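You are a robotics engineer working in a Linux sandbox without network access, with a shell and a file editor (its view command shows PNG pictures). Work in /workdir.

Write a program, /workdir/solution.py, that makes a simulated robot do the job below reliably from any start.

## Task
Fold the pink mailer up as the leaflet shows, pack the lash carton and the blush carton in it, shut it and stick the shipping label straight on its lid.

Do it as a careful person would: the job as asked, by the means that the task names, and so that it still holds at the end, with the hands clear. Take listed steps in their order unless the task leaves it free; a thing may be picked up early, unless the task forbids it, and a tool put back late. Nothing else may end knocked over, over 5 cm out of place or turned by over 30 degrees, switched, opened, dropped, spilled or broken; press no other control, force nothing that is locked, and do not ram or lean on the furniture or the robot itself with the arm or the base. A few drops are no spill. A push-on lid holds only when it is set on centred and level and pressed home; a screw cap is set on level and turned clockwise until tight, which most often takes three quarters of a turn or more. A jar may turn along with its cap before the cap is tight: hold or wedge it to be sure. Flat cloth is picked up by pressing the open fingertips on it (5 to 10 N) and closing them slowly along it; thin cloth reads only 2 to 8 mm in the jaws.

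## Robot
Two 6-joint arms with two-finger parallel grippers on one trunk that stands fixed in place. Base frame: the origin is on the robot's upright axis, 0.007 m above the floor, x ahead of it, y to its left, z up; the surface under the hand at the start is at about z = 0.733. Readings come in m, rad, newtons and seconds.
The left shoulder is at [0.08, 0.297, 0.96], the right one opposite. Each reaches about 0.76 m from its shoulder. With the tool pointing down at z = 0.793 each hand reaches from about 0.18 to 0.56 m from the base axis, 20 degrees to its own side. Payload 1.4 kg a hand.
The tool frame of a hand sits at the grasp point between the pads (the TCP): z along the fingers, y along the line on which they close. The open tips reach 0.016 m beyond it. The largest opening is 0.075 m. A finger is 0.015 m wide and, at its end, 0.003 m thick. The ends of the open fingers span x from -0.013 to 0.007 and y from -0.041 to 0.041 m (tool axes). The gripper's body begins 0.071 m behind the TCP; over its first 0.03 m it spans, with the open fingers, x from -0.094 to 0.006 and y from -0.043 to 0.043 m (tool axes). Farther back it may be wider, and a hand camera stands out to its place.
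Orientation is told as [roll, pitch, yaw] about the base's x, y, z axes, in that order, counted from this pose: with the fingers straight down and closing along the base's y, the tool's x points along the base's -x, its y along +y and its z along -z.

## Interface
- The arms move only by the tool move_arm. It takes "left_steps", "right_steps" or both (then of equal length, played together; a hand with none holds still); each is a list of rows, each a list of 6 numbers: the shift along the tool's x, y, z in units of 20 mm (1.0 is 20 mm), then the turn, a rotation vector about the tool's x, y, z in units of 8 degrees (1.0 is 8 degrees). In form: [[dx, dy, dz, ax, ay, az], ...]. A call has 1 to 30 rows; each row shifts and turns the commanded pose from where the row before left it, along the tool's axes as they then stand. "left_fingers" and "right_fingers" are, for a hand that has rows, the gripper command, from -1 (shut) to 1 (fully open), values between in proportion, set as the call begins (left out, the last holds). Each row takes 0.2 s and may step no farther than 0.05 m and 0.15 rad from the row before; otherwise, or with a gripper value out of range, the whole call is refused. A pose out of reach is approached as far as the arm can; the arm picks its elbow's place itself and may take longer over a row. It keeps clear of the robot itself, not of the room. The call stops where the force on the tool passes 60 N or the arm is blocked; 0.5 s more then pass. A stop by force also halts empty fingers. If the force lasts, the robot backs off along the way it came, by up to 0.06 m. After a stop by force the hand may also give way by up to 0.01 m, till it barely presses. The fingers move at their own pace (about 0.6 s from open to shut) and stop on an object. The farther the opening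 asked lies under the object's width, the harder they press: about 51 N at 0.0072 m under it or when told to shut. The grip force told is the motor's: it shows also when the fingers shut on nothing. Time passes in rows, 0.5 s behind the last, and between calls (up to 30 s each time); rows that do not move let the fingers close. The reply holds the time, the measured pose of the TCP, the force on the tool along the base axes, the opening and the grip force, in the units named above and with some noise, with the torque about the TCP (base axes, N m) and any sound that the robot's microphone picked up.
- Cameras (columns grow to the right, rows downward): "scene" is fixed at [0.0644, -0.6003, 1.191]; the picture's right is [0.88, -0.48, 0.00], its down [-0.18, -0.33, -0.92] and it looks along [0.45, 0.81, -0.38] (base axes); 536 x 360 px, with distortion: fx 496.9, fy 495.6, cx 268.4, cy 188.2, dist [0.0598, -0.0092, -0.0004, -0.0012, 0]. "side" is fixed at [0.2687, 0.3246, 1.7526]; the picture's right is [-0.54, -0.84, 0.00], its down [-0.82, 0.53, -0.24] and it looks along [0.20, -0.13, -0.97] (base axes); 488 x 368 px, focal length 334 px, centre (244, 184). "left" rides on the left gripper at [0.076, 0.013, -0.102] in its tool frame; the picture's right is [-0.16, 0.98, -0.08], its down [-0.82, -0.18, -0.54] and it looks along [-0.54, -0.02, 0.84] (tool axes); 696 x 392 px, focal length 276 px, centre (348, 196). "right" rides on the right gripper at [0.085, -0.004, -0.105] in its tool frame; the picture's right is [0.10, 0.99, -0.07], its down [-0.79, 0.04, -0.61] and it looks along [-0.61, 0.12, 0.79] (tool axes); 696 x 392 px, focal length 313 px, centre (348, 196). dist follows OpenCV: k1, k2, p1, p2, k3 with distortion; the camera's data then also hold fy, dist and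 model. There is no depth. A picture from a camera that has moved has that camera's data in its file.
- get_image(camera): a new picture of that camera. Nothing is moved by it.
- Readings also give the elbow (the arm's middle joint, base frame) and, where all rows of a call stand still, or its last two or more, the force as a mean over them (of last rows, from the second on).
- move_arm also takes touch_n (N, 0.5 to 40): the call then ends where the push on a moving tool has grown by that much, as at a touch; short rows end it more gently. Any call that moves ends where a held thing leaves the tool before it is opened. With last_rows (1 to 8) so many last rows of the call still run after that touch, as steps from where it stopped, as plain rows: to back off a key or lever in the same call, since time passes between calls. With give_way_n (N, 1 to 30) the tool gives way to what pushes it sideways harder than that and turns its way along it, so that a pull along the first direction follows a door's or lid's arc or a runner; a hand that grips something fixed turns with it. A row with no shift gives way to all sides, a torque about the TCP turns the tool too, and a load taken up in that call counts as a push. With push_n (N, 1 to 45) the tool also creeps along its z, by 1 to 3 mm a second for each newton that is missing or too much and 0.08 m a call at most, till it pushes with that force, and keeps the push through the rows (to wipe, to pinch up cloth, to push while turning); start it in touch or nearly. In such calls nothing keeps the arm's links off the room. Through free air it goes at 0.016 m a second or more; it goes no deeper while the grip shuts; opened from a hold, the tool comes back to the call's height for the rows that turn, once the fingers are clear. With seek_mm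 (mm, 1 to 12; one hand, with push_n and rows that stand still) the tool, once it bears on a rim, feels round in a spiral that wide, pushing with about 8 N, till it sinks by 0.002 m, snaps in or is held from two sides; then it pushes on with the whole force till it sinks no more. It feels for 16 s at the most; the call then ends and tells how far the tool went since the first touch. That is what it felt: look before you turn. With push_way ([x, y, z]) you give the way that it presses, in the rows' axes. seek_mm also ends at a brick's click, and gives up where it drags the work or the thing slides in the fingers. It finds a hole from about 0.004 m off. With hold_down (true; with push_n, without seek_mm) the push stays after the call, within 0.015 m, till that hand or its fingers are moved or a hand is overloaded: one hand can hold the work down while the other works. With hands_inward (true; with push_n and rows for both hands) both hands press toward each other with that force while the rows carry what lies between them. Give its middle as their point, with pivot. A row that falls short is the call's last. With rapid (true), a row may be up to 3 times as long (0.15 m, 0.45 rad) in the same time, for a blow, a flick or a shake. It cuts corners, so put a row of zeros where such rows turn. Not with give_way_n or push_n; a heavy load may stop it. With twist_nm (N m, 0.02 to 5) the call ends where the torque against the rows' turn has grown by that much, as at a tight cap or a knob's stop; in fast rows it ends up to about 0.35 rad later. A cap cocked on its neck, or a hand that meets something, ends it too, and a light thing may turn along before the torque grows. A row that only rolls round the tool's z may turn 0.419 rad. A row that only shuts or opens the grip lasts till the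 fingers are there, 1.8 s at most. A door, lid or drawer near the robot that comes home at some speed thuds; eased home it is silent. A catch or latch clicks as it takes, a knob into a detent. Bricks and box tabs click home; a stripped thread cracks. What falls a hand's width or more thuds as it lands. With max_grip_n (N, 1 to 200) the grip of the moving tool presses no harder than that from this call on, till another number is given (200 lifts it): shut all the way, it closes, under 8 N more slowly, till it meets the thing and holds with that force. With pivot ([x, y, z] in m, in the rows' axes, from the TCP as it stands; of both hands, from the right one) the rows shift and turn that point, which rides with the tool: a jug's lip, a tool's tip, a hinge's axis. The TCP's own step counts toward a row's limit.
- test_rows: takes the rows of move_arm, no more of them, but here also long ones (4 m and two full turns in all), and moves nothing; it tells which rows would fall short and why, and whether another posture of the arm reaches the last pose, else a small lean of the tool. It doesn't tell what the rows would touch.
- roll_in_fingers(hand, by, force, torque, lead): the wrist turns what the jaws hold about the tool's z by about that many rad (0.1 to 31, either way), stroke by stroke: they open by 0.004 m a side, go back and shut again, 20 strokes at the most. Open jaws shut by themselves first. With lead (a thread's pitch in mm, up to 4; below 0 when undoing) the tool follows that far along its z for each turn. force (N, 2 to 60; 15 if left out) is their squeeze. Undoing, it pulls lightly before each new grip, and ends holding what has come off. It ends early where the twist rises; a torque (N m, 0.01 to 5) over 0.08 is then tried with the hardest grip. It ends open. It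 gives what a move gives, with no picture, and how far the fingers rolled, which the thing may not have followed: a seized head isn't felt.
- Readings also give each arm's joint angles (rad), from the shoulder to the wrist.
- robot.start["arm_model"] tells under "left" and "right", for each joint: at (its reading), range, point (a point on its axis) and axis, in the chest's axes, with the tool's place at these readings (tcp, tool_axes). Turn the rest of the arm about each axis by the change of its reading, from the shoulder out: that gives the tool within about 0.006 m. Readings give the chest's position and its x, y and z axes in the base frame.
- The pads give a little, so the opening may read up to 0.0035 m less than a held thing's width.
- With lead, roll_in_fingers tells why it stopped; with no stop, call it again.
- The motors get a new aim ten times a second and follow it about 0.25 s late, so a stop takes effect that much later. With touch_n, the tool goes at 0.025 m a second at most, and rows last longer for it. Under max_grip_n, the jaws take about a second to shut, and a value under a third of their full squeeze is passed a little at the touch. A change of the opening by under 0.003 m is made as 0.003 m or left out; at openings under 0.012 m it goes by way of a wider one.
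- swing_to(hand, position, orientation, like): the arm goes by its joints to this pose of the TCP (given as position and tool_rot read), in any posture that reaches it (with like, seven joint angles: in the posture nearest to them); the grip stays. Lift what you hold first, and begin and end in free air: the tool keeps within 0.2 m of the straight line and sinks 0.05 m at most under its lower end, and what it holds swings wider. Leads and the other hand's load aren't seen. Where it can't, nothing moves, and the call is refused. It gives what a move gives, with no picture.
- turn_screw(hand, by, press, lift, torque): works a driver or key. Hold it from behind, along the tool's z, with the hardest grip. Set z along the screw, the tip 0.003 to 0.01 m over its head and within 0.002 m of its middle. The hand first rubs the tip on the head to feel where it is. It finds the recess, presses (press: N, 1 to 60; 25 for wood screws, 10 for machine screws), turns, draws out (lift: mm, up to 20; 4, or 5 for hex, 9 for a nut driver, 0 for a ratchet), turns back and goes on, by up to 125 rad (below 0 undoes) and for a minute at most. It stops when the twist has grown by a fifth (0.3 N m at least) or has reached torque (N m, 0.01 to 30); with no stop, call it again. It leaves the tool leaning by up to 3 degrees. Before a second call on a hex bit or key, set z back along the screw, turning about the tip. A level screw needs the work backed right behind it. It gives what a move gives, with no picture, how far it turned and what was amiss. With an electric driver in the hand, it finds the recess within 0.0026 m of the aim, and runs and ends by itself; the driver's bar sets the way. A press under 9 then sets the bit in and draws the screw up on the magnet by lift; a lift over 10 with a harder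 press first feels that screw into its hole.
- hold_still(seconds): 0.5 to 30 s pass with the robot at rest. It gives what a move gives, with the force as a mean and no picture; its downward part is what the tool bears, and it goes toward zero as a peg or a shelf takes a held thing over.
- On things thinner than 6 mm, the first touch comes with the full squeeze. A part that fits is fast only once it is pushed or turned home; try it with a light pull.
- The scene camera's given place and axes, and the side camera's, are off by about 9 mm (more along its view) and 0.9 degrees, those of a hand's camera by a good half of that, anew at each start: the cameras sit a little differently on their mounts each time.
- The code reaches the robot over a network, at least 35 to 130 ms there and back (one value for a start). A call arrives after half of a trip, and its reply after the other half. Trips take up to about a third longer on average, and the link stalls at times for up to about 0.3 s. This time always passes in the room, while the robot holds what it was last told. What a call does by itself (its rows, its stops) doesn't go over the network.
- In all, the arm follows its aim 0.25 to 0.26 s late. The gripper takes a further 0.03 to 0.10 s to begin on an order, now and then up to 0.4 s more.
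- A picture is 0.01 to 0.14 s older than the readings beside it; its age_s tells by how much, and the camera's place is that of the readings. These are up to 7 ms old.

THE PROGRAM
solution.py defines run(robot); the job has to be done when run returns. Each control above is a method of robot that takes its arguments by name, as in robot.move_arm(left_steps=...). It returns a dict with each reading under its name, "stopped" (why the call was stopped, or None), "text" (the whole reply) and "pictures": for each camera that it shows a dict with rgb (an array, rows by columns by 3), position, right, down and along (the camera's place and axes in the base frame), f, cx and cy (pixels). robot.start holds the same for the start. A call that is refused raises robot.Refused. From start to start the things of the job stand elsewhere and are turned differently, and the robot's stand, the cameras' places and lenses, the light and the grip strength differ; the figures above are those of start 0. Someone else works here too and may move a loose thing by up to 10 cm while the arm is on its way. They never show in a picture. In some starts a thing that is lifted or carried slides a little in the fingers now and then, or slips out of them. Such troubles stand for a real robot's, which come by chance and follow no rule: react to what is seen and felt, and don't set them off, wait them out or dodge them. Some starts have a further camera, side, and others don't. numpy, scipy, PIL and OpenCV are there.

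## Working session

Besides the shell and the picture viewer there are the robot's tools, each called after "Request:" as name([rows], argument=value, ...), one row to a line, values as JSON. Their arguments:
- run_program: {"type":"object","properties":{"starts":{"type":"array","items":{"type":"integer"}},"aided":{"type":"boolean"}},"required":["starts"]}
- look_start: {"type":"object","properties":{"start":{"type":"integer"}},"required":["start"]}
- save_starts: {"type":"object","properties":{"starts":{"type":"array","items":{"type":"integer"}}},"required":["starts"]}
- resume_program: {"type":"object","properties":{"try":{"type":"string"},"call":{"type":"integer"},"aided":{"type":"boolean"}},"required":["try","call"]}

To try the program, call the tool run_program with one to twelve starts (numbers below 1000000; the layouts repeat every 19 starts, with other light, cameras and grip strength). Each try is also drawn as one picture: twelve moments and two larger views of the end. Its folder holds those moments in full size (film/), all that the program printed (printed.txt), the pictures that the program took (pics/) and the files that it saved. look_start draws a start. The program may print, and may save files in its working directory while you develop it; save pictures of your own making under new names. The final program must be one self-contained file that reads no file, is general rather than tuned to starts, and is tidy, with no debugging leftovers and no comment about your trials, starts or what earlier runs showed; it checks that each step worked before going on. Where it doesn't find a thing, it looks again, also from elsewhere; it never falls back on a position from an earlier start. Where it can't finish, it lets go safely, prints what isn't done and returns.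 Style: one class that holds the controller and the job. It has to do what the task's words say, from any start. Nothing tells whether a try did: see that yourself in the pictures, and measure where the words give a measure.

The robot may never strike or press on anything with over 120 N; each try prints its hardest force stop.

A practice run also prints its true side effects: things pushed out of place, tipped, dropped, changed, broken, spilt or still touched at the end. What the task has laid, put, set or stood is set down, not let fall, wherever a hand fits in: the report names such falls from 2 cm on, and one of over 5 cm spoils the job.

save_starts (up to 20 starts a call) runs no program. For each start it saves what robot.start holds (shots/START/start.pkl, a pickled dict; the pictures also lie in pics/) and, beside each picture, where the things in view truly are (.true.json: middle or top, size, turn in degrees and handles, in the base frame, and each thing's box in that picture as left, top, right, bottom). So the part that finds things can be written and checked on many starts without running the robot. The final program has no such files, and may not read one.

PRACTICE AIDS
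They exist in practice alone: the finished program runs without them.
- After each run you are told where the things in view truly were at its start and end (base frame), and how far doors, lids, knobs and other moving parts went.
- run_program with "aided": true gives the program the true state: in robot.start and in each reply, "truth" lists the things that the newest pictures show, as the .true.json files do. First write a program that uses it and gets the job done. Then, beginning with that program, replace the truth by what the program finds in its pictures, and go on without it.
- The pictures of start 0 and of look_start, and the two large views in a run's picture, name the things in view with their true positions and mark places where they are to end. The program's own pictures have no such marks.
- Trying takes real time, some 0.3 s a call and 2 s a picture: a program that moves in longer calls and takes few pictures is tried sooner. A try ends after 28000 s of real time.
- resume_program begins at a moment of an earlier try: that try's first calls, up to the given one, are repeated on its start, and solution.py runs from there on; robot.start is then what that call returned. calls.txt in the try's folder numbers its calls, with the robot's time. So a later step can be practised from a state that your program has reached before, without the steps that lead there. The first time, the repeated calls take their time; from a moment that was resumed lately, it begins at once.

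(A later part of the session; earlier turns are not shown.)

```bash
cd /workdir && cat rep.py; cat m.sh build.sh last.sh; cat dev/e10.py dev/chain.py dev/devlib.py dev/e15.py
```

```text
"""my own rough physics model of arms + blank.  python3 rep.py [state-to-load] [key=value ...]"""
import sys,pickle,numpy as np,mujoco,cv2,importlib.util,traceback,json,glob,time,os
from scipy.spatial import ConvexHull
sp=importlib.util.spec_from_file_location('S',os.environ.get('SOL','/workdir/solution.py')); S=importlib.util.module_from_spec(sp); sp.loader.exec_module(S)
D=S.DEG; v=lambda a:' '.join('%.6g'%x for x in np.ravel(a))
def prism(c,z0,z1): c=np.array(c,float); return np.r_[np.c_[c,np.full(len(c),z0)],np.c_[c,np.full(len(c),z1)]]
def box(x0,x1,y0,y1,z0,z1): return prism([(x0,y0),(x1,y0),(x1,y1),(x0,y1)],z0,z1)
def rod(a,b,r,r2=None):
    a,b=np.array(a,float),np.array(b,float); R=S.aimed(b-a,(.3,.5,.8)); t=np.arange(8)*np.pi/4; c=np.c_[np.cos(t),np.sin(t)]@R[:,:2].T
    return np.r_[a+r*c,b+(r2 or r)*c]
SEC=[(16,-6,2),(-1,-14,5),(-21,-34,10.5),(-38,-58,18),(-56,-60,26)]
def finger(s): return [np.array([(x,s*y,z) for z,xb,t in SEC[i:i+2] for x in(xb,6.5) for y in(1,t)]) for i in range(4)]+[box(-95,-58,s*.5,s*12,-56,-42),np.array([(x,s*y,z) for z,xb,t in((15.5,-5.5,1.6),(-21,-20,7)) for x in(xb,6) for y in(0,t)])]
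ARM={6:[('slider',box(-94,6,-43,43,-80,-57)),('wrist',rod((-44,0,-80),(-44,0,-195),31)),('cam',box(76,108,-16,16,-131,-99)),('stalk',rod((-14,0,-108),(78,0,-113),6))],
     3:[('j5',rod((25,0,-74),(95,0,-74),33)),('j4',rod((0,-35,0),(0,35,0),31))],2:[('fore',rod((0,0,40),(225,0,60),42,33))],1:[('upper',rod((0,0,0),(0,0,264),35))]}
def parts(name):
    c=S.PANELS[name][3]
    if name=='floor':
        P=[box(-89,89,-56.5,56.5,0,2.7)]
        for s in(-1,1): P+=[box(s*94,s*98.2,-56.5,56.5,0,2.7)]
        return P
    P=[prism(c,0,2.7)]
    if 'inner' in name: s=np.sign(c[0][0]); P+=[box(s*229,s*232.4,y*19,y*39,0,2.7) for y in(-1,1)]
    return P
def layout(n):
    T={}
    for f in glob.glob(f'/workdir/shots/{n}/pics/*.true.json'):
        d=json.load(open(f))
        for t in (d if isinstance(d,list) else d['things']): T[t['name']]=t
    l=T['shipping label']; y=(l['yaw']+90)*D
    T['label feeder']=dict(centre=np.array(l['centre'])+[.04*np.cos(y),.04*np.sin(y),-.0375],size=[.12,.118,.075],yaw=l['yaw'])
    return T
def draw(polys,eye,at,size=(520,400),f=700):
    """polys: (vertices, colour, simplices)"""
    R=S.aimed(np.array(at,float)-eye,np.cross(np.array(at,float)-eye,(1e-3,0,1))); W,H=size; im=np.full((H,W,3),225,np.uint8); Z=np.zeros((H,W),np.float32); I=np.zeros((H,W),np.int16)
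    for k,(V,col) in enumerate(polys):
        L=(V-eye)@R; hull=ConvexHull(L)
        if L[:,2].min()<20: continue
        P=L[:,:2]/L[:,2:]*f+[W/2,H/2]
        for tri,e in zip(hull.simplices,hull.equations):
            if e[3]<=1e-6: continue
            p=P[tri]; x0,y0=np.maximum(p.min(0).astype(int)-1,0); x1,y1=np.minimum(p.max(0).astype(int)+2,[W,H])
            if x1<=x0 or y1<=y0: continue
            m=np.zeros((y1-y0,x1-x0),np.uint8); cv2.fillConvexPoly(m,np.int32((p-[x0,y0])*16),1,shift=4)
            yy,xx=np.ogrid[y0:y1,x0:x1]; z=np.minimum(-(e[0]*(xx-W/2)/f+e[1]*(yy-H/2)/f+e[2])/e[3],1/L[tri,2].min()); m=(m>0)&(z>Z[y0:y1,x0:x1])
            Z[y0:y1,x0:x1][m]=z[m]; I[y0:y1,x0:x1][m]=k+1; im[y0:y1,x0:x1][m]=np.array(col)*(.65+.35*(e[:3]@[-.4,-.6,-.69]))
    e=(I!=np.roll(I,1,0))|(I!=np.roll(I,1,1)); im[e]=im[e]*.55
    return im
def colour(n): return (200,130,90) if n.startswith('L.') else (90,170,110) if n.startswith('R.') else (120,120,120) if 'feeder' in n else (40,140,250) if 'carton' in n else (120,200,250) if 'ear' in n or 'wing' in n else (190,160,250)
VIEWS=dict(f=(0,-650,420),l=(-700,-60,260),r=(700,-60,260),b=(60,750,300),t=(0,-30,850),bl=(-450,450,450),fl=(-420,-480,400),F=(0,-750,60),L=(-750,0,60),R=(750,0,60),B=(0,750,60))
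def views(polys,B,which,zoom=1,at=(0,20,60)): return np.hstack([draw(polys,S.carry(B,VIEWS[w]),S.carry(B,at),(440,360),750*zoom) for w in which.split()])
class Rep:
    class Refused(Exception): pass
    def __init__(s,n=9,mu=.9,muf=.5,jf=1.5,mut=.32,muc=.45,crease=1.,seed=0,err=0.,x=None,y=None,yaw=None,**k):
        T=s.T=layout(int(n)); m=T['pink mailer']; s.z=z=m['foot_top_z'][0]; meshes=[]; s.verts=[]; s.rng=np.random.default_rng(int(seed))
        if x is not None: m['centre']=[x/1e3,y/1e3,0]; m['yaw']=yaw
        if k.get('clear'):
            for i,nm in enumerate(('lash carton','blush carton','label feeder')): T[nm]['centre']=[1.2,i*.3,T[nm]['centre'][2]]
        def g(name,V,cls,extra=''):
            meshes.append(f'<mesh name="m{len(meshes)}" vertex="{v(np.array(V)/1e3)}"/>'); s.verts.append((f'{name}#{len(meshes)}',np.array(V,float)))
            if name[1]=='.': extra='contype="2" conaffinity="5"' if name[0]=='L' else 'contype="4" conaffinity="3"'
            return f'<geom name="{name}#{len(meshes)}" type="mesh" mesh="m{len(meshes)-1}" class="{cls}" {extra}/>'
        def panel(name,origin):
            par,way,cr,c=S.PANELS[name]; h=np.array([way[0]*cr,way[1]*cr,1.35]) if par else np.zeros(3)
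            head=f'<body name="{name}" pos="{v((h-origin)/1e3)}"><joint name="{name}" axis="{way[1]} {-way[0]} 0" range="-0.6 2.443" damping="0.004" armature="2e-5" frictionloss="0.004" solreflimit="0.004 1"/>' if par else f'<body name="floor" pos="{v(m["centre"][:2])} {z}" euler="0 0 {m["yaw"]*D}"><freejoint/>'
            return head+''.join(g(name,P-h,'card') for P in parts(name))+''.join(panel(k,h) for k in S.PANELS if S.PANELS[k][0]==name)+'</body>'
        W=panel('floor',0); act=''; eq=''
        for h,sg in S.SIDE.items():
            H=h[0].upper()+'.'; p=np.array([60,300*sg,960.])
            for i in range(6):
                W+=f'<body pos="{v(p/1e3)}" gravcomp="1"><inertial pos="{v(S.LINKS[i]/2e3)}" mass="{[.2,1.4,1,.45,.4,.7][i]}" diaginertia=".001 .001 .001"/><joint name="{h}{i}" axis="{v(np.eye(3)[S.AXES[i]])}" armature="{[.03,.002][i>2]}" damping="{[6,6,5,1.5,.7,.5][i]}" frictionloss="{jf*[.35,.35,.35,.08,.04,.04][i]}"/>'+''.join(g(H+a,V,'arm') for a,V in ARM.get(i,[])); p=S.LINKS[i]
                act+=f'<position joint="{h}{i}" kp="{S.STIFFNESS[i]/1e3/(1+S.GIVE[i])}"/>'
            W+=f'<body name="{h}" pos="{v(p/1e3)}" xyaxes="-1 0 0 0 1 0">'+''.join(g(H+a,V,'arm') for a,V in ARM[6])
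            for q in(-1,1):
                W+=f'<body name="{h}f{q}" gravcomp="1"><inertial pos="0 0 -.03" mass=".07" diaginertia="3e-5 3e-5 3e-5"/><joint name="{h}f{q}" type="slide" axis="0 {q} 0" range="0 .0375" damping="300" armature="1" solreflimit="0.004 1"/>'+''.join(g(H+['tip','fing','fin','fin','fin','pad'][i],V,['arm','pad'][i==5]) for i,V in enumerate(finger(q)))+'</body>'
                act+=f'<position joint="{h}f{q}" kp="14000" forcerange="-51 51"/>'
            eq+=f'<equality><joint joint1="{h}f1" joint2="{h}f-1" solref="0.004 1"/></equality><contact><exclude body1="{h}f1" body2="{h}f-1"/></contact>'
            W+='</body>'*7
        for nm in('lash carton','blush carton','label feeder'):
            t=T[nm]; a=np.array(t['size'])*500
            W+=f'<body name="{nm}" pos="{v(t["centre"])}" euler="0 0 {t["yaw"]*D}">'+('<freejoint/>' if 'carton' in nm else '')+g(nm,box(-a[0],a[0],-a[1],a[1],-a[2],a[2]),'card','density="400"')+'</body>'
        X=f'''<mujoco><compiler angle="radian"/><option timestep="0.002" integrator="implicitfast" cone="elliptic" impratio="10" iterations="60" tolerance="1e-9"><flag multiccd="enable"/></option><default><geom solref="0.004 1" solimp="0.98 0.998 0.0005"/>
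        <default class="card"><geom density="170" friction="{muc}"/></default><default class="arm"><geom mass="0" friction="{muf}" priority="2"/></default><default class="pad"><geom mass="0" friction="{mu} 0.03 0.01" condim="4" priority="3"/></default></default>
        <asset>{"".join(meshes)}</asset><worldbody><geom name="table#" type="plane" size="2 2 1" pos="0 0 {z}" friction="{mut}" priority="1"/>{W}</worldbody><actuator>{act}</actuator>{eq}</mujoco>'''
        s.m=m=mujoco.MjModel.from_xml_string(X); s.d=d=mujoco.MjData(m); s.names=[k for k in S.PANELS if k!='floor']
        s.j=np.array([m.joint(k).id for k in s.names]); s.q=m.jnt_qposadr[s.j]; s.peak=np.full(len(s.j),13*D); s.relax=np.zeros(len(s.j)); s.rest=np.zeros(len(s.j))
        s.My=crease*np.array([{'front':190,'back':190,'lid':174,'tuck':164,'ear':58,'outer':114,'top':107,'inner':107,'wing':100}[k.split()[-1]] for k in s.names])*.00172
        s.aim={h:S.pose((300,200*sg,z*1e3+200),S.DOWN) for h,sg in S.SIDE.items()}; s.grip={h:75. for h in S.SIDE}; s.cmd={}
        s.qa={h:m.joint(h+'0').qposadr[0] for h in S.SIDE}; s.touch={}; s.film=[]
        for i,h in enumerate(S.SIDE):
            s.cmd[h]=S.arm_joints(h,s.aim[h])[0]; d.qpos[s.qa[h]:][:8]=d.ctrl[8*i:8*i+8]=np.r_[s.cmd[h],.0375,.0375]
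        s.gn=[m.geom(i).name.split('#')[0] for i in range(m.ngeom)]; s.play(.2); s.start=s.reply(); s.start['time']=0
        s.start['pictures']=pickle.load(open(f'/workdir/shots/{int(n)}/start.pkl','rb'))['pictures']
    KEYS=('peak','relax','rest','aim','grip','cmd')
    def state(s): return pickle.dumps((s.d.qpos,s.d.ctrl,s.d.time,s.m.actuator_forcerange,[getattr(s,k) for k in s.KEYS]))
    def load(s,b):
        s.d.qpos[:],s.d.ctrl[:],s.d.time,s.m.actuator_forcerange[:],r=pickle.loads(b); s.__dict__.update(zip(s.KEYS,r)); s.play(.02)
    def play(s,t,to=None):
        m,d=s.m,s.d; n=int(round(t/.02)); a=dict(s.cmd); f=np.zeros(6)
        for k in range(n):
            for i,h in enumerate(S.SIDE):
                if to and h in to: s.cmd[h]=a[h]+(to[h]-a[h])*(k+1)/n
                d.ctrl[8*i:8*i+6]+=(s.cmd[h]-d.ctrl[8*i:8*i+6])*.2; d.ctrl[8*i+6:8*i+8]+=np.clip((s.grip[h] if s.grip[h]>.01 else -5)/2e3-d.ctrl[8*i+6],-.00125,.00125)
            q=d.qpos[s.q]; s.peak=np.maximum(s.peak,q); s.relax+=(q>s.peak-.1)*(q>1)*(1-s.relax)*.02/4
            s.rest=(s.peak-13*D)*(.5+.09*s.relax); m.dof_frictionloss[m.jnt_dofadr[s.j]]=.085*s.My; m.dof_solimp[m.jnt_dofadr[s.j],:2]=.999; m.dof_solref[m.jnt_dofadr[s.j],0]=.004; m.qpos_spring[s.q]=s.rest; m.jnt_stiffness[s.j]=s.My*(.92-.25*(1-np.exp(-(s.peak-13*D)/.5)))/(s.peak-(s.peak-13*D)*.5)
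            mujoco.mj_step(m,d,10)
            if k%5==4:
                for i in range(d.ncon):
                    a1,b1=sorted(s.gn[x] for x in d.contact.geom[i])
                    if a1[1]=='.': mujoco.mj_contactForce(m,d,i,f); key=a1+'>'+b1; s.touch[key]=max(s.touch.get(key,0),f[0])
    def frame(s,name): b=s.d.body(name); return S.pose(b.xpos*1e3,b.xmat.reshape(3,3))
    def reply(s,text=''):
        d=s.d; r=dict(stopped=None,text=text,time=round(d.time,1),pictures={})
        for i,h in enumerate(S.SIDE):
            q=d.qpos[s.qa[h]:][:8].copy(); q[:6]+=(d.ctrl[8*i:8*i+6]-q[:6])*S.GIVE/(1+S.GIVE); F=S.arm_frames(h,q[:6]); r[h+'_position']=F[6][:3,3]/1e3; r[h+'_tool_rot']=S.Rotation.from_matrix(F[6][:3,:3]@S.DOWN).as_euler('xyz')
            J=np.c_[S.joint_torques(F,F[6][:3,3],np.eye(3))/1e3,[f[:3,a] for f,a in zip(F,S.AXES)]]; w=-np.linalg.lstsq(J,d.actuator_force[8*i:8*i+6],rcond=1e-2)[0]
            r[h+'_wrist_force']=w[:3]; r[h+'_torque']=w[3:]; r[h+'_gripper_width']=max(0,q[6]+q[7]); r[h+'_finger_force']=-d.actuator_force[8*i+6]
        def thing(n,F,p=(0,0,0)): return dict(name=n,centre=S.carry(F,p)/1e3,yaw=S.yaw_of(F)/D,tilt=round(np.arccos(min(1,F[2,2]))/D),size=s.T[n]['size'])
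        r['truth']=[thing('pink mailer',s.frame('floor'),(0,0,1.35))]+[thing(n,s.frame(n)) for n in('lash carton','blush carton','label feeder')]+[s.T['shipping label']]+[dict(name=S.TRUE_NAME[k],now=a/D) for k,a in zip(s.names,d.qpos[s.q])]
        return r
    def move_arm(s,max_grip_n=None,**k):
        hs=[h for h in S.SIDE if h+'_steps' in k]
        for h in hs:
            if h+'_fingers' in k: s.grip[h]=(k[h+'_fingers']+1)*37.5
            if max_grip_n: i=8*(h=='right')+6; s.m.actuator_forcerange[i:i+2,0]=-min(25,max_grip_n); s.m.dof_damping[s.m.jnt_dofadr[s.m.actuator_trnid[i:i+2,0]]]=min(300,20*max_grip_n)
        for rows in zip(*[k[h+'_steps'] for h in hs]):
            for h,row in zip(hs,rows): s.aim[h]=s.aim[h]@S.nudge(np.array(row)*([20]*3+[8*D]*3))
            to={h:S.arm_joints(h,s.aim[h])[0] for h in hs}
            for h in hs:
                if S.body_gap(S.arm_frames(h,to[h]))<0: s.touch[h+' GUARD']=99
            g=S.ball_gap(*[S.arm_balls(S.arm_frames(h,to.get(h,s.cmd[h]))) for h in S.SIDE])
            if g<12: s.touch['GHOST']=max(s.touch.get('GHOST',0),12-g)
            s.play(.2,to)
        s.play(.5); return s.reply(s.sound())
    def sound(s):
        a=dict(zip(s.names,s.d.qpos[s.q]/D)); now={h for h in S.SIDE if a[h+' top']>79 and a[h+' top']+a[h+' inner']>176}; new=now-getattr(s,'home',now); s.home=now
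        return 'heard: click, click' if new else ''
    def hold_still(s,seconds): s.play(seconds); return s.reply()
    def get_image(s,camera): return dict(text="",truth=s.reply()["truth"],pictures={camera:s.start['pictures'][camera]})
    def snap(s,which='bl',zoom=1,at=(0,20,60),tag=''):
        P=[(S.carry(s.frame(int(s.m.geom(n).bodyid[0])),V),colour(n)) for n,V in s.verts if 'upper' not in n]; F=s.frame('floor')
        for w in which.split():
            im=views(P,S.level_pose(*F[:3,3],S.yaw_of(F)),w,zoom,at); cv2.putText(im,f'{s.d.time:.0f}s {w} {tag}',(4,16),0,.5,(0,0,0)); s.film.append(im)
def sheet(F,name,cols=3):
    F=F+[F[0]*0]*(-len(F)%cols if len(F)>cols else 0); cv2.imwrite(name,np.vstack([np.hstack(F[i:i+cols]) for i in range(0,len(F),cols)]))
def trial(tag=None,**o):
    rep=Rep(**o); R=S.Rec(rep); j=S.MailerJob(R); R.job=j; R.rep=rep; R.opt=o
    if tag: b,d=pickle.load(open(f'/workdir/st/{tag}.pkl','rb')); rep.load(b); j.__dict__.update(d); R.upd(rep.reply())
    else: j.box=S.true_box(R.T); j.table=j.box[2,3]; j.gauge=np.eye(4); tag='cal'
    if o.get('err'):
        for h in S.SIDE: j.errors[h][9:12]=rep.rng.normal(0,o['err'],3)
    try: S.experiment(j,tag)
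    except Exception: print(' <'.join(f'{f.name}:{f.lineno}' for f in traceback.extract_tb(sys.exc_info()[2])[:0:-1]),repr(sys.exc_info()[1]))
    return rep,j
if __name__=='__main__':
    o={a.split('=')[0]:float(a.split('=')[1]) for a in sys.argv[1:] if '=' in a}; t=time.time()
    rep,j=trial(*[a for a in sys.argv[1:] if '=' not in a],**o); print('took %.0f s'%(time.time()-t))
    if rep.film: sheet(rep.film,'/workdir/v/rep.png')
#!/bin/bash
cd /workdir; ./build.sh dev/e10.py dev/chain.py && python3 rep.py "$@" | sed 's/[LR].tip>floor:[12].//; s/box. *-*0 -*0 -*0. -*0//' | cut -c1-230
#!/bin/bash
# build.sh exp.py : dev build ; build.sh : final
cd /workdir
if [ -n "$1" ]; then cat src/[a-y]_*.py dev/devlib.py $@ > solution.py; cat src/[a-y]_*.py dev/devlib.py > lib.py; else cat src/*.py > solution.py; fi
python3 -m py_compile solution.py
#!/bin/bash
cd /workdir; n=$(ls runs | tail -1 | cut -d_ -f1); for d in runs/${n}_*; do echo "## $d"; cat $d/out.txt; done; date
def relocate(j):
    j.look('side'); status(j,'seen'); j.box=j.gauge@true_box(j.robot.T); j.box[2,3]=j.table; j.angles=true_angles(j.robot.T)
def teleport(j,x,y,d):
    for h in SIDE: j.let_go(h,(-40,0,80))
    j.box=level_pose(x,y,j.table,(d-90)*DEG); r=j.robot.rep; q=r.d.qpos; q[0]=2
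    j.move(speed=300,**{h:[j.hover(h,330,220,180,yaw=-20)] for h in SIDE})
    q[:3]=x/1e3,y/1e3,r.z; q[3:7]=np.cos((d-90)*DEG/2),0,0,np.sin((d-90)*DEG/2); j.note(j.robot.hold_still(seconds=.5)); r.touch={}
def steps(j):
    def front0():
        j.move(speed=250,**{h:[j.stand_by(h)] for h in SIDE}); j.look('left')
        j.hold_down('right',0,26,slant(32,2),slant(90,-192),25); status(j,'hold','right'); j.start_wall('front')
    yield 'front0',front0
    yield 'front',j.fold_front_wall
    yield 'back0',lambda:(j.move(left=[j.stand_by('left')],speed=250),j.start_wall('back'))
    yield 'back',j.fold_back_wall
    def hold(h):
        j.move(speed=250,**{k:[j.shifted(k,(0,0,0)),j.shifted(k,(0,0,90)),j.stand_by(k)] for k in SIDE}); relocate(j)
        j.hold_down(h,-20,-20,slant(28,55),slant(90,-92),20,90); status(j,'hold',h)
    yield 'hold',lambda:hold('right')
    yield 'lears',lambda:(j.fold_ear('left','front'),j.fold_ear('left','back'))
    yield 'carry',lambda:j.carry_box('left',level_pose(425,150,j.table,-93*DEG))
    yield 'rears',lambda:(j.hold_down('left',-20,-20,slant(28,55),slant(90,-92),20,80),j.fold_ear('right','front'),j.fold_ear('right','back'))
    yield 'rstart',lambda:j.start_side('left')
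    yield 'clamp',lambda:j.clamp_ears('left')
    yield 'rside',lambda:j.roll_side('right')
def experiment(j,tag):
    if tag is None:
        j.calibrate(); j.gauge=j.box@invert(true_box(j.robot.T)); keep(j,'cal'); tag='cal'
    todo=list(steps(j)); names=[t for t,_ in todo]
    for t,f in todo[names.index(tag)+1 if tag in names else 0:][:int(j.robot.opt.get('k',99))]:
        f(); relocate(j); keep(j,t)

# ======================= development only =======================
import pickle, time, os, sys, traceback
np.set_printoptions(precision=1,suppress=True,linewidth=220)
_f=None; _p=print
def dprint(*a,**k):
    global _f
    if not os.path.basename(os.getcwd())[:3].isdigit(): return _p(*a,**k)
    if _f is None: _f=open('out.txt','w')
    _p(*a,**k,file=_f,flush=True)
class Rec:
    def __init__(s,robot):
        s.rep=None; s.opt={}; s.r=robot; s.start=robot.start; s.Refused=robot.Refused; s.log=[('start',{},robot.start,None)]; s.job=None; s.n=0; s.T={}; s.upd(robot.start)
    def upd(s,r):
        s.fresh={t['name']:t for t in r.get('truth') or []}; s.T.update(s.fresh)
    def __getattr__(s,name):
        def f(**k):
            r=getattr(s.r,name)(**k); s.n+=1; s.upd(r); q=dict(r); q['n']=s.n
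            if q.get('pictures') and not s.rep: q['pictures']={c:{**p,'rgb':cv2.imencode('.png',p['rgb'])[1]} for c,p in q['pictures'].items()}
            s.log.append((name,k,q,pickle.dumps({a:getattr(s.job,a,None) for a in('aim','goal','box','angles')}) if s.job else None))
            e=[l for l in r['text'].split('\n') if l and not l.startswith(('left_','right_','chest','time','taken')) and 'joints allow' not in l]
            if e and name!='test_rows': dprint('   !',s.n,r.get('time'),e)
            return r
        return f
    def save(s): pickle.dump(s.log,open('log.pkl','wb'))
TRUE_NAME={k:'pink mailer '+{'front':'front wall','back':'back wall','tuck':'tuck flap'}.get(k,k).replace('outer','outer wall').replace('inner','inner wall').replace('top','wall top').replace('wing','lid wing') for k in PANELS if k!='floor'}
def true_angles(T): return {k:T[n]['now'] for k,n in TRUE_NAME.items() if n in T}
def snap(j,*a,**k):
    if j.robot.rep: j.robot.rep.snap(*a,**k)
def short(n): return ''.join(w[0] for w in n.split()[2:])
def true_box(T):
    m=T['pink mailer']; y=m['yaw']*DEG
    for n in('outer wall',):
        a,b=T.get('pink mailer right '+n),T.get('pink mailer left '+n)
        if a and b and 'pivot' in a: d=np.array(a['pivot'])-b['pivot']; y=np.arctan2(d[1],d[0])
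    return level_pose(*(np.array(m['centre'])*1e3-[0,0,1.35]),y)
def status(j,tag='',*hands):
    R=j.robot; s=f'[{R.n} {j.reading["time"]}] {tag}'
    for h in hands: s+=f' {h[0]}{carry(invert(j.box),j.tip(h)[:3,3]).round()} F{(j.box[:3,:3].T@j.force(h)).round()} w{j.opening(h):.1f}'
    if 'pink mailer' in R.fresh and j.box is not None:
        d=invert(j.box)@getattr(j,'gauge',BASE)@true_box(R.fresh); s+=f' box{d[:3,3].round()} {yaw_of(d)/DEG:.0f}'+(f' tilt{R.fresh["pink mailer"]["tilt"]}' if R.fresh["pink mailer"]["tilt"] else '')
    s+=' '+' '.join(f"{short(n)}={t['now']:.0f}" for n,t in sorted(R.fresh.items()) if 'now' in t and abs(t['now'])>2.5)
    if R.rep: s+=' | '+' '.join(f'{k}:{f:.0f}'.replace(' ','_') for k,f in R.rep.touch.items() if f>.3); R.rep.touch={}
    dprint(s.replace('.  ',' ').replace('. ',' ').replace('.]',']').replace('  ',' '))
def keep(j,tag):
    d={k:v for k,v in j.__dict__.items() if k not in('robot',)}; d['reading']={k:v for k,v in d['reading'].items() if k!='pictures'}
    if j.robot.rep: return j.robot.opt.get('nokeep') or pickle.dump((j.robot.rep.state(),d),open(f'/workdir/st/{tag}.pkl','wb'))
    pickle.dump((j.robot.n,tag,d),open(f'state_{j.robot.n}_{tag}.pkl','wb')); dprint('== state',j.robot.n,tag)
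def make_job(robot):
    """fresh job, or the kept state that matches a resumed moment"""
    import glob
    R=Rec(robot)
    if robot.start.get('time',1)==0: j=MailerJob(R); R.job=j; return j,None
    st=robot.start; late=st['text'].startswith('taken')
    if late: st=robot.hold_still(seconds=.5)
    for f in sorted(glob.glob('/workdir/runs/*/state_*.pkl'),reverse=True):
        n,tag,d=pickle.load(open(f,'rb')); r=d['reading']
        if abs(r['time']-st['time'])<.25+3*late and all(np.abs(np.array(r[k])-st[k]).max()<.003 for k in('left_position','right_position')):
            j=MailerJob.__new__(MailerJob); j.__dict__.update(d); j.robot=R; j.reading=st; R.job=j; R.n=n; dprint('resumed',f); return j,tag
    raise Exception('no state '+str({k:v for k,v in st.items() if k in ('time','left_position','right_position')}))
def rpy(r,p,y): return Rotation.from_euler('xyz',[r,p,y],degrees=True).as_matrix()@DOWN
def run(robot):
    j,tag=make_job(robot)
    try: experiment(j,tag)
    except Exception: dprint(' <'.join(f'{f.name}:{f.lineno}' for f in traceback.extract_tb(sys.exc_info()[2])[:0:-1]),repr(sys.exc_info()[1])[:150])
    finally: j.robot.save()
def replay(run):
    """job (from the run's or its parent's kept state) and its views"""
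    import glob
    L=pickle.load(open(run+'/log.pkl','rb')); fs=sorted(glob.glob(run+'/state_*.pkl'),key=lambda f:int(f.split('state_')[1].split('_')[0]))
    first=open(run+'/out.txt').readline()
    if first.startswith('resumed'): fs=[first.split()[1]]
    j=MailerJob.__new__(MailerJob); j.__dict__.update(pickle.load(open(fs[0],'rb'))[2]); V=[]; T={}
    for name,k,r,st in L:
        if 'left_position' in r: j.reading=r
        if st: j.__dict__.update(pickle.loads(st))
        fresh={t['name']:t for t in r.get('truth') or []}; T={**T,**fresh}
        if name=='get_image':
            c=k['camera']; v=dict(r['pictures'][c],name=c,n=r['n'],T=T,fresh=fresh,reading=j.reading,box=j.box,angles=getattr(j,'angles',None)); v['rgb']=cv2.imdecode(v['rgb'],1)
            if c in SIDE: v.update(joints=j.read_joints(c),eye=j.tool(c)@j.mount[c])
            else: v['eye']=j.fixed_eye[c]
            V.append(v)
    return j,V,L
def dirn(lean,az): return np.array([np.sin(lean*DEG)*np.cos(az*DEG),np.sin(lean*DEG)*np.sin(az*DEG),-np.cos(lean*DEG)])
def relocate(j):
    j.look('side'); status(j,'seen'); j.box=j.gauge@true_box(j.robot.T); j.box[2,3]=j.table; j.angles={**j.angles,**true_angles(j.robot.T)}
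def experiment(j,tag):
    relocate(j); h='right'
    j.move(fingers={'left':70},left=[j.near('left',(-40,-10,100),slant(25,40),slant(90,-130))],right=[j.stand_by(h)])
    j.move(left=[j.near('left',(60,0,72),slant(10,0),slant(90,-175))]); j.look('left')
    def on_ear(wall, ear, back=0, pull=0, press=0):
        along = unit([0.93, -1, 0])
        tip, _ = j.near('left', (-95 - 27, 56.5 + 42, CARD / 2) - back * along, along, (-1, 0, 0), on=folded({"back": wall, "left back ear": ear})["left back ear"])
        return tip, j.box[:3, :3] @ [0, -pull, -press]
    j.move(fingers={'left':44},left=[on_ear(83,80,90),on_ear(83,72,45),on_ear(83,72)]); j.grip('left')
    j.move(left=[on_ear(89,76,0,2,3)]*2); status(j,'ear','left'); relocate(j)
    def p(up,out=0,press=0,y=0):
        t,_=j.on_front_wall(h,87,up,0,-52,42); return t,j.box[:3,:3]@[out,y,-press]
    lift=lambda z:(pose((0,0,z))@p(0)[0],np.zeros(3))
    j.move(fingers={h:30},right=[lift(60),lift(14)]); j.settle(h); status(j,'at',h)
    j.move(fingers={h:7},right=[lift(14)]*2)
    for f in (6,15,25,35,42):
        t=lift(6)[0],p(0,f*.35,f,4)[1]
        j.move(right=[t]*2,left=[(j.goal['left'][0],j.box[:3,:3]@[-f*.1,-4,-4])]); status(j,f,h)
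    j.move(fingers={h:30,'left':30},right=[lift(8)]*2+[lift(60)],left=[j.shifted('left',(0,0,0))]*2+[j.shifted('left',(0,-30,50))]); relocate(j)
```

```bash
cd /workdir && cat opt.py feas.py t19.py; ls st v | head -80
```

```text
"""clearance-based design of hand orientations (dev only)"""
import os; os.environ['SOL']='/workdir/lib.py'
from lib import *
import rep
from scipy.spatial import cKDTree,ConvexHull
def cloud(V,step=9):
    P=[]
    for t in ConvexHull(V).simplices:
        a,b,c=V[t]; n=int(max(np.linalg.norm(b-a),np.linalg.norm(c-a),np.linalg.norm(c-b))/step)+1
        P+=[a+(b-a)*i/n+(c-a)*k/n for i in range(n+1) for k in range(n+1-i)]
    P=np.r_[V,P]; return P[np.unique((P/step*1.2).round(),axis=0,return_index=True)[1]]
PARTS=[(f,n,cloud(V,9 if f==6 else 16)) for f in (6,3,2) for n,V in rep.ARM[f]]
FING={s:np.concatenate([cloud(V,7) for V in rep.finger(s)[:5]]) for s in(-1,1)}
NAMES=np.array(sum([[n]*len(P) for f,n,P in PARTS],[])+['finger']*(len(FING[1])+len(FING[-1])))
TIPS=np.r_[np.zeros(sum(len(p[2]) for p in PARTS),bool),FING[-1][:,2]>-4,FING[1][:,2]>-4]
def points(h,tool,w=0):
    q,m=arm_joints(h,tool); F=arm_frames(h,q)
    return np.concatenate([carry(F[f],P) for f,n,P in PARTS]+[carry(F[6],FING[s]+[0,s*w/2,0]) for s in(-1,1)]),F,m
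def J(B):
    j=MailerJob.__new__(MailerJob); j.box=B; j.table=B[2,3]; return j
def BX(x,y,d): return level_pose(x,y,740,(d-90)*DEG)
def pgap(P,frame,half):
    b=np.abs(carry(invert(frame),P))-half; d=np.linalg.norm(np.maximum(b,0),axis=1)+np.minimum(b.max(1),0); i=d.argmin(); return d[i],i
RECT={n:(np.min(c[3],0),np.max(c[3],0)) for n,c in PANELS.items()}
def margins(B,spots,angles,touch=None,widths=None,blocks=()):
    """dict name -> margin (mm-ish).  touch: hand -> panels that the whole finger may touch"""
    M={}; P={}; G={}; fr=folded(angles)
    for h,(tip,push) in spots.items():
        w=(widths or {}).get(h,0); P[h],F,m=points(h,tip@pose(-TIP),w); H=h[0]; M[H+' reach']=m/DEG*2
        q=arm_joints(h,F[6])[0]; Jm=joint_torques(F,tip[:3,3],np.eye(3)); g=q+Jm@push*(1+GIVE)/STIFFNESS
        G[h],FG,mg=points(h,arm_frames(h,g)[6],w); M[H+' greach']=min((g-LOW).min(),(HIGH-g).min(),mg)/DEG*2+6; M[H+' body']=min(body_gap(F),body_gap(FG))*.6
        if push.any(): M[H+' stiff']=np.linalg.eigvalsh(Jm.T@(Jm/STIFFNESS[:,None]))[0]*25
        Q,N=P[h][~TIPS],NAMES[~TIPS]; i=Q[:,2].argmin(); M[f'{H} {N[i]}>table']=Q[i,2]-B[2,3]+(8 if N[i]=='finger' else 0)
        low=Q[:,2]<B[2,3]+260; Q,N=Q[low],N[low]
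        for n,(lo,hi) in RECT.items():
            if abs(fr[n][2,2]-1)<1e-6 and abs(fr[n][2,3])<1: continue
            k=N!='finger' if n in (touch or {}).get(h,()) else slice(None)
            d,i=pgap(Q[k],B@fr[n]@pose((*(lo+hi)/2,1.35)),np.array((*(hi-lo)/2,1.35))); M[f'{H} {N[k][i]}>{n}']=d
        for name,f,half in blocks: d,i=pgap(Q,f,half); M[f'{H} {N[i]}>{name}']=d
    if len(P)==2:
        for tag,X in(('arms',P),('ghost',G)):
            d,k=cKDTree(X['right']).query(X['left'],distance_upper_bound=45); i=d.argmin()
            if np.isfinite(d[i]): M[f'{tag} {NAMES[i]}>{NAMES[k[i]]}']=d[i]-3-.15*(d<7).sum()
    return M
def worst(scenes):
    W={}
    for i,s in enumerate(scenes):
        for k,v in margins(*s).items():
            if v<W.get(k,(99,))[0]: W[k]=(v,i)
    return sorted(W.items(),key=lambda kv:kv[1])
def show(scenes,n=6): print('  '+', '.join(f'{k} {v:.0f}@{i}' for k,(v,i) in worst(scenes)[:n]))
def optimise(make,x0,sd,iters=12,pop=24,seed=0,pen=None,soft=4):
    rng=np.random.default_rng(seed); x=np.array(x0,float); sd=np.array(sd,float)
    def score(x): v=np.array([v for _,(v,_) in worst(make(x))]); return -soft*np.log(np.exp(-v/soft).sum())-(pen(x) if pen else 0)
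    best=(score(x),x)
    for it in range(iters):
        X=x+sd*rng.normal(size=(pop,len(x))); S=np.array([score(p) for p in X]); X,S=np.r_[X,[best[1]]],np.r_[S,best[0]]; o=np.argsort(-S)[:max(3,pop//5)]
        best=(S[o[0]],X[o[0]]); sd=.65*sd+.35*np.sqrt(((X[o]-x)**2).mean(0)); x=X[o].mean(0)
    print(best[1].round().astype(int).tolist(),round(best[0])); show(make(best[1])); return best[1]
"""dry-run stages; map reach/guard margins over box poses; footprints of low hand parts"""
from opt import *
import lib
lib.status=lib.snap=lib.relocate=lambda *a,**k:None
class Dry(MailerJob):
    def __init__(s,**angles):
        s.box=np.eye(4); s.table=0; s.angles=dict(dict(front=78,back=72),**angles); s.goal={h:s.stand_by(h) for h in SIDE}; s.P=[]; s.w={h:0 for h in SIDE}; s.robot=s
    def hold_still(s,**k): pass
    def note(s,r): pass
    def look(s,c): pass
    def tip(s,h): return s.goal[h][0]
    def opening(s,h): return 2.2
    def move(s,fingers=None,speed=0,squeeze=0,**paths):
        s.w.update(fingers or {})
        for h,p in paths.items():
            for g in p:
                if g is not s.goal[h]: s.P.append((h,g[0],np.asarray(g[1],float),s.w[h],sys._getframe(1).f_code.co_name+':%d'%sys._getframe(1).f_lineno))
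                s.goal[h]=g
def rec(f,**a):
    d=Dry(**a); f(d); seen=set(); P=[]
    for p in d.P:
        k=(p[0],)+tuple((p[1][:3,3]/12).round())+tuple((p[1][:3,:3]*6).round().ravel())+tuple((p[2]/2).round())
        if k not in seen: seen.add(k); P.append(p)
    return P
def marg(P,B):
    w=(99,)
    for h,tip,push,_,tag in P:
        T=B@tip; q,m=arm_joints(h,T@pose(-TIP)); F=arm_frames(h,q); g=q+joint_torques(F,T[:3,3],B[:3,:3]@push)*(1+GIVE)/STIFFNESS
        w=min(w,(m*100,'reach',h[0],tag),(min((g-LOW).min(),(HIGH-g).min())*100+5,'greach',h[0],tag),(body_gap(arm_frames(h,g))/2,'guard',h[0],tag))
    return w
def table(P,Xs,Ys,Ds):
    import collections; C=collections.Counter()
    print('dir X\\Y '+' '.join('%4d'%y for y in Ys))
    for d in Ds:
        for x in Xs:
            r=[marg(P,BX(x,y,d)) for y in Ys]; C.update(w[1:] for w in r if -25<w[0]<5)
            print('%3d %3d '%(d,x)+' '.join('%3.0f'%w[0]+(w[2] if w[1]!='guard' else 'G') if w[0]>-10 else '   .' for w in r))
    print(C.most_common(5))
def foot(P,zmax):
    Q=[]
    for h,tip,_,w,_ in P:
        T=tip@pose(-TIP); X=np.concatenate([carry(T,p) for f,n,p in PARTS if f==6]+[carry(T,FING[s]+[0,s*w/2,0]) for s in(-1,1)]); Q.append(X[X[:,2]<zmax,:2])
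    Q=np.concatenate(Q); return Q[np.unique((Q/8).round(),axis=0,return_index=True)[1]]
from opt import *
def pt(j,phi,dip,y=185):
    return j.near('left',(-74,y,CARD/2),(np.cos(dip*DEG),-np.sin(dip*DEG),0),(0,-1,0),on=folded({'back':phi})['back'])
def ok(j,phi,dip):
    T=pt(j,phi,dip)[0]@pose(-TIP); q,m=arm_joints('left',T)
    return m>.08 and body_gap(arm_frames('left',q))>5
Ys=(-80,0,80,160,220)
for dip in(15,25,38):
  print('dip',dip,Ys)
  for d in(-15,0,15):
    for X in(410,450):
      s=''
      for Y in Ys:
        j=J(BX(X,Y,d)); g=[p for p in range(20,151,5) if ok(j,p,dip)]
        s+=' %3d-%3d'%(g[0],g[-1]) if g else '    .   '
      print('%3d %3d'%(d,X),s)
st:
back.pkl
back0.pkl
carry.pkl
clamp.pkl
front.pkl
front0.pkl
hold.pkl
lears.pkl
lside.pkl
lstart.pkl
pinched.pkl
rails.pkl
rears.pkl
rlid.pkl
rside.pkl
rstart.pkl

v:
a.png
b.png
lefts.png
rect.png
rep.png
rights.png
s0_left.png
s0_right.png
s0_scene.png
s0_side.png
scenes.png
sides.png
```

```bash
cd /workdir && python3 - <<'E'
s=open('src/e_fold.py').read()
a=s.index('    def start_wall'); b=s.index('    def fold_ear'); c=s.index('    def on_front_wall')
head=s[:a]; ear=s[b:c]
head=head.replace('''        flip = np.diag([SIDE[hand], 1, 1]) @ on[:3, :3]
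        rot = aimed(flip @ along, flip @ camera)
        shift = rot[:, 1] * np.sign(rot[:, 1] @ flip @ pad) * np.linalg.norm(pad)
        return spot(self.box, carry(on, place) * [SIDE[hand], 1, 1] + shift, rot, flip @ push)
''','''        mirror = np.diag([SIDE[hand], 1, 1])
        flip = mirror @ on[:3, :3]
        rot = aimed(flip @ along, flip @ camera)
        shift = rot[:, 1] * np.sign(rot[:, 1] @ flip @ pad) * np.linalg.norm(pad)
        return spot(self.box, mirror @ carry(on, place) + shift, rot, mirror @ push)
''')
head=head.replace('''    def stand_by''','''    def rise(self, hand, height=110):
        """Path points that take the load off a hand and raise it clear of the walls."""
        return [self.shifted(hand, (0, 0, 0)), self.shifted(hand, (0, -10, max(0, height - self.place_of(hand)[2])))]

    def stand_by''')
new='''    def on_front_wall(self, hand, angle, push=(0, 0, 0), back=0, lift=0, x=-45, lean=30):
        """The path point at which a hand has the front wall between its jaws."""
        along = slant(90, 90 - lean)
        return self.near(hand, (x, -82.5, CARD / 2) - back * along, along, (-1, 0, 0), push,
                         on=pose((0, 0, lift)) @ folded({"front": angle})["front"])

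    def on_lid(self, hand, angle, push=(0, 0, 0), back=0, lift=0, tilt=0, dip=25, rake=0, gap=0, wall=None):
        """The path point at which a hand has the lid's edge between its jaws, the floor tilted about its front edge."""
        wall = angle if wall is None else wall
        frame = pose((0, -56.5, lift), turn(0, tilt * DEG)) @ pose((0, 56.5, 0))
        frame = frame @ folded({"back": wall - tilt, "lid": angle - wall})["lid"]
        along = turn(1, rake * DEG) @ slant(90, -dip)
        return self.near(hand, (-72, 178, CARD / 2) - back * along, along, (0, -1, 0), push, (0, 0, gap / 2), frame)

    def raise_front_wall(self):
        """Pulls the front wall up by its left ear and takes it over with the right hand."""
        self.hold_down("right", 0, 26, slant(32, 2), slant(90, -192), 25); status(self, "hold", "right")
        for _ in range(4):
            if self.prise("left", self.by_edge("left", -95, -82), 52):
                if self.pinch("left", self.by_edge("left", -95, -90, 0.45), 52):
                    break
        else:
            raise RuntimeError("no ear")
        place = self.place_of("left")

        def on_ear(angle, push, lift=0, ear=0, back=0):
            frame = pose((0, 0, lift)) @ folded({"front": angle, "left front ear": ear})["left front ear"]
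            along = unit(slant(48, 0) + [0, 0.45, 0])
            return self.near("left", place - back * along, along, push=push, on=frame)

        self.move(left=[on_ear(15, (0, 0.5, 2)), on_ear(32, (0, 1, 1.5)), on_ear(52, (0, 1, 1)), on_ear(52, (0, 0, -3))]); status(self, 50, "left")
        self.move(fingers={"right": 34}, speed=200, right=self.rise("right", 80) + [self.on_front_wall("right", 56, back=66)]); status(self, "over", "left")
        self.move(speed=100, right=[self.on_front_wall("right", 50, back=55), self.on_front_wall("right", 50)]); snap(self, "f")
        self.grip("right"); status(self, "pinch", "right")
        self.move(left=[on_ear(50, (0, 0, 0), 0), on_ear(50, (0, 0, 0), 60, -10), on_ear(50, (0, 0, 0), 100, -56)],
                  right=[self.on_front_wall("right", 50, lift=z) for z in (0, 60, 100)]); status(self, "up", "left", "right"); snap(self, "fl")
        self.move(fingers={"left": 40}, left=[on_ear(50, (0, 0, 0), 100, -45, back) for back in (0, 0, 45)]); status(self, "off", "left")

    def raise_back_wall(self):
        """Swings the blank up by its lid, which creases the front wall; then takes the lid and creases the back wall."""
        lid = lambda *a, **k: self.on_lid("left", *a, **k)
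        wall = lambda *a, **k: self.on_front_wall("right", *a, **k)
        low = lambda x, y, z: self.near("left", (x, y, z), slant(54, 25), pad=(0, 0, 28))
        self.move(fingers={"left": 56}, speed=200, right=[wall(42, lift=100)],
                  left=[self.shifted("left", (-30, 0, 20)), low(-200, 130, 110), low(-180, 155, 9)]); status(self, "by", "left"); snap(self, "l")
        self.move(speed=100, left=[low(-120, 178, 9)]); status(self, "in", "left")
        stages = ((60, 70, 5, 11, 1.2, -20, 12, 20), (80, 30, 25, 34, 1.4, -5, 0, 6), (95, 15, 46, 56, 1.4, 12, 0, 0), (95, 15, 48, 82, 2.3, 25, 0, 0))
        pulls = [stage[4] * slant(180 + stage[3], 90) for stage in stages]
        self.move(left=[lid(angle, pull, back, lift, tilt, dip, rake, 56) for (_, lift, tilt, angle, _, dip, rake, back), pull in zip(stages, pulls)],
                  right=[wall(front, -pull, lift=lift) for (front, lift, *_), pull in zip(stages, pulls)]); status(self, "swung", "left", "right"); snap(self, "l")
        self.move(fingers={"left": 10}, left=[lid(82, pulls[-1], 0, 15, 48, gap=gap) for gap in (45, 25, 8)]); status(self, "near", "left")
        self.grip("left"); status(self, "lid", "left", "right")
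        self.note(self.robot.hold_still(seconds=7)); status(self, "held", "left")
        self.move(left=[lid(84, (0, 0, 0), 0, 8, 25), lid(88, (0, 0, -3))], right=[wall(90, lift=8), wall(86, (0, 0, -1))]); status(self, "down", "left", "right"); snap(self, "l")
        self.move(fingers={"right": 30}, right=[wall(84, back=back) for back in (0, 0, 60)] + [self.stand_by("right")]); status(self, "off", "right")
        self.move(left=[lid(angle, (0, 0, -5)) for angle in (100, 115, 130, 140)]); status(self, "over", "left"); snap(self, "l")
        self.note(self.robot.hold_still(seconds=5))
        self.move(left=[lid(angle, (0, 0, -3)) for angle in (120, 100, 80)] + [lid(80, (0, 0, -12.5))]); status(self, "hold", "left")

'''
tail='''    def on_strip(self, hand, outer, ridge, radius, lean, pull=0, gap=0, z=-3, pitch=0.55):
        frame = folded({"left outer": outer, "left top": ridge / 2, "left inner": ridge / 2})["left inner"]
        return self.near(hand, carry(frame, (-168 - radius, -12, z)), slant(lean, 0) + [0, pitch, 0], push=frame[:3, :3] @ [0, 0, pull], pad=(-gap / 2, 0, 0))

    def right_front_wall(self, hand):
        """Pushes the front wall upright."""
        point = lambda y, z, push=0: self.near(hand, (-70, y, z), slant(35, 60), slant(90, -150), (0, push, 0))
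        self.move(speed=200, **{hand: [point(-100, 90), point(-95, 50)]})
        self.move(speed=80, **{hand: [point(-60, 50, 2), point(-56, 50, 3), point(-56, 50, 3), point(-80, 50), point(-95, 90)]}); status(self, "upright", hand)

    def roll_side(self, hand):
        point = lambda *a: self.on_strip(hand, *a)
        other = OTHER[hand]
        hold, up = self.goal[other], self.shifted(other, (0, 0, 36))
        under = lambda x, z: self.near(hand, (x, 0, z), slant(50, 0) + [0, 0.4, 0])
        self.move(fingers={hand: 0}, speed=200, **{hand: [under(-250, 90), under(-255, 9)], other: [up]}); status(self, "lifted", other); snap(self, "F")
        self.move(**{hand: [under(-205, 9), point(22, 0, 35, 52, 0.3)]}); status(self, "at", hand)
        self.move(**{hand: [point(30, 4, 35, 48, 1.5)], other: [hold]}); status(self, "down", hand, other); snap(self, "f")
        self.move(**{hand: [point(a, 4, 35, 60 - a / 2.2, 1.5) for a in (40, 55, 70, 90)]}); status(self, "up", hand); snap(self, "f")
        self.move(fingers={hand: 64}, **{hand: [point(90, 12, 37, 18, 1.8, g) for g in (10, 37, 64)]}); status(self, "open", hand)
        self.move(**{hand: [point(90, a, 42, 18, 4, 64) for a in (30, 55)]}); status(self, 55, hand)
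        self.move(fingers={hand: 58}, **{hand: [point(90, a, 38, 8, 4, 58) for a in (80, 105)]}); status(self, 105, hand); snap(self, "f")
        astride = lambda z, gap, press=0: self.near(hand, (-100 + gap / 2, -12, z), (0, 0.55, -1), push=(0, 0, -press))
        self.move(fingers={hand: 46}, **{hand: [astride(48, 44, 5), astride(44, 44, 5)]}); status(self, 46, hand)
        self.move(fingers={hand: 0}, squeeze=10, speed=30, **{hand: [astride(36, 30, 4), astride(28, 10, 2)]}); status(self, "soft", hand)
        self.move(fingers={hand: 0}, squeeze=200, **{hand: [astride(28, 10, 3)] * 2}); status(self, "hard", hand); snap(self, "f")
        self.move(fingers={hand: 40}, **{hand: [astride(28, 10)] * 2 + [astride(100, 10)]}); status(self, "off", hand)

    def seat_side(self, hand):
        """Presses a rolled side's ridge with one finger while the other holds the front wall upright."""
        point = lambda lift, press=0: self.on_front_wall(hand, 87, (-0.35 * press, min(press, 4), -press), 0, lift, -52, 42)
        self.move(fingers={hand: 30}, **{hand: [point(60), point(14)]}); status(self, "at", hand)
        self.move(fingers={hand: 7}, **{hand: [point(14)] * 2})
        for press in (6, 15, 25):
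            self.move(**{hand: [point(6, press)] * 2}); status(self, press, hand)
        snap(self, "f")
        self.move(**{hand: [point(12)] * 2}); status(self, "off", hand)
'''
open('src/e_fold.py','w').write(head+new+ear+tail)
s=open('dev/e10.py').read()
s=s[:s.index('def steps')]+'''def steps(j):
    def front():
        j.move(speed=250,**{h:[j.stand_by(h)] for h in SIDE}); j.look('left'); j.raise_front_wall()
    yield 'front',front
    yield 'back',j.raise_back_wall
    yield 'rears',lambda:(j.fold_ear('right','back'),j.fold_ear('right','front'),j.right_front_wall('right'))
    yield 'rside',lambda:(j.move(left=[j.on_lid('left',84,(0,0,-12.5),wall=87)]),j.roll_side('right'))
    yield 'rseat',lambda:(j.move(left=[j.on_lid('left',90,(0,0,-12.5))]),j.seat_side('right'))
'''
open('dev/e10.py','w').write(s)
s=open('dev/chain.py').read().replace("f(); relocate(j); keep(j,t)","f(); t in ('front',) or relocate(j); keep(j,t)")
open('dev/chain.py','w').write(s)
E
./m.sh n=9 x=440 y=70 yaw=-90 clear=1 k=2
```

```text
[3 6.2] hold r[ 3 28 6] F[ 0 1 26] w0.0  | 
[5 10.8] V True l[-134 -82 38] F[-9 -4 3] w0.0  lfe=45 |  L.tip>table:5 L.tip>left_front_ear:6
[7 14.2] before l[-147 -93 21] F[ 3 -2 3] w30.0  lfe=19 |  L.tip>left_front_ear:3
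[8 15.1] in l[-128 -87 23] F[-4 1 3] w30.0  lfe=20 |  L.pad>left_front_ear:1
[9 16.0] under l[-107 -88 27] F[-5 3 -2] w30.1  lfe=39 |  L.pad>left_front_ear:2
[10 16.9] grip l[-114 -89 19] F[ 2 -2 3] w2.4  lfe=42 |  L.pad>left_front_ear:17
[11 19.4] 50 l[-117 -62 37] F[-1 -3 4] w2.2 box[-1 -0 -0] -1 fw=50 lfe=42 | R.tip>floor:40 L.pad>left_front_ear:26
[12 22.1] over l[-115 -60 35] F[ 0 -0 2] w0.3 box[-8 11 0] 2 fw=48 lfe=44 | R.tip>floor:30 L.pad>left_front_ear:51 L.fing>left_front_ear:22
[14 24.3] pinch r[ 44 -67 30] F[ 1 -0 2] w2.5 box[-14 14 1] 4 tilt1 fw=47 lfe=45 | L.pad>left_front_ear:52 L.tip>left_front_ear:11 L.fing>left_front_ear:28 R.pad>front:26
[15 26.8] up l[-119 -81 122] F[-2 0 2] w1.4 r[ 44 -72 123] F[-1 1 0] w2.3 box[-16 3 74] 3 tilt21 bw=4 fw=28 lfe=-11 liw=-7 low=-20 lwt=-8 l=4 | R.pad>front:36 L.pad>left_front_ear:62 L.slider>left_inner:2 L.tip>left_front_ear:1 L.
[16 28.3] off l[-160 -92 140] F[ 8 -1 1] w40.0 box[-10 2 69] 2 tilt18 bw=3 fw=32 lfe=14 l=3 | R.pad>front:26 L.pad>left_front_ear:0 L.fin>left_inner:2
[17 31.6] by l[-165 154 32] F[ 0 -5 1] w56.0 box[-9 5 73] 2 tilt18 fw=24 lfe=14 low=-3 | R.pad>front:16 L.cam>left_inner:1
[18 32.9] in l[-109 179 32] F[-1 -7 1] w56.0 box[-3 8 72] 1 tilt18 fw=24 lfe=14 | R.pad>front:15 L.cam>left_inner:1 L.pad>left_wing:1
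command:356 <move:380 <raise_back_wall:693 <experiment:860 RuntimeError("the left hand can't reach [570. 148. 909.]")
took 5 s
```

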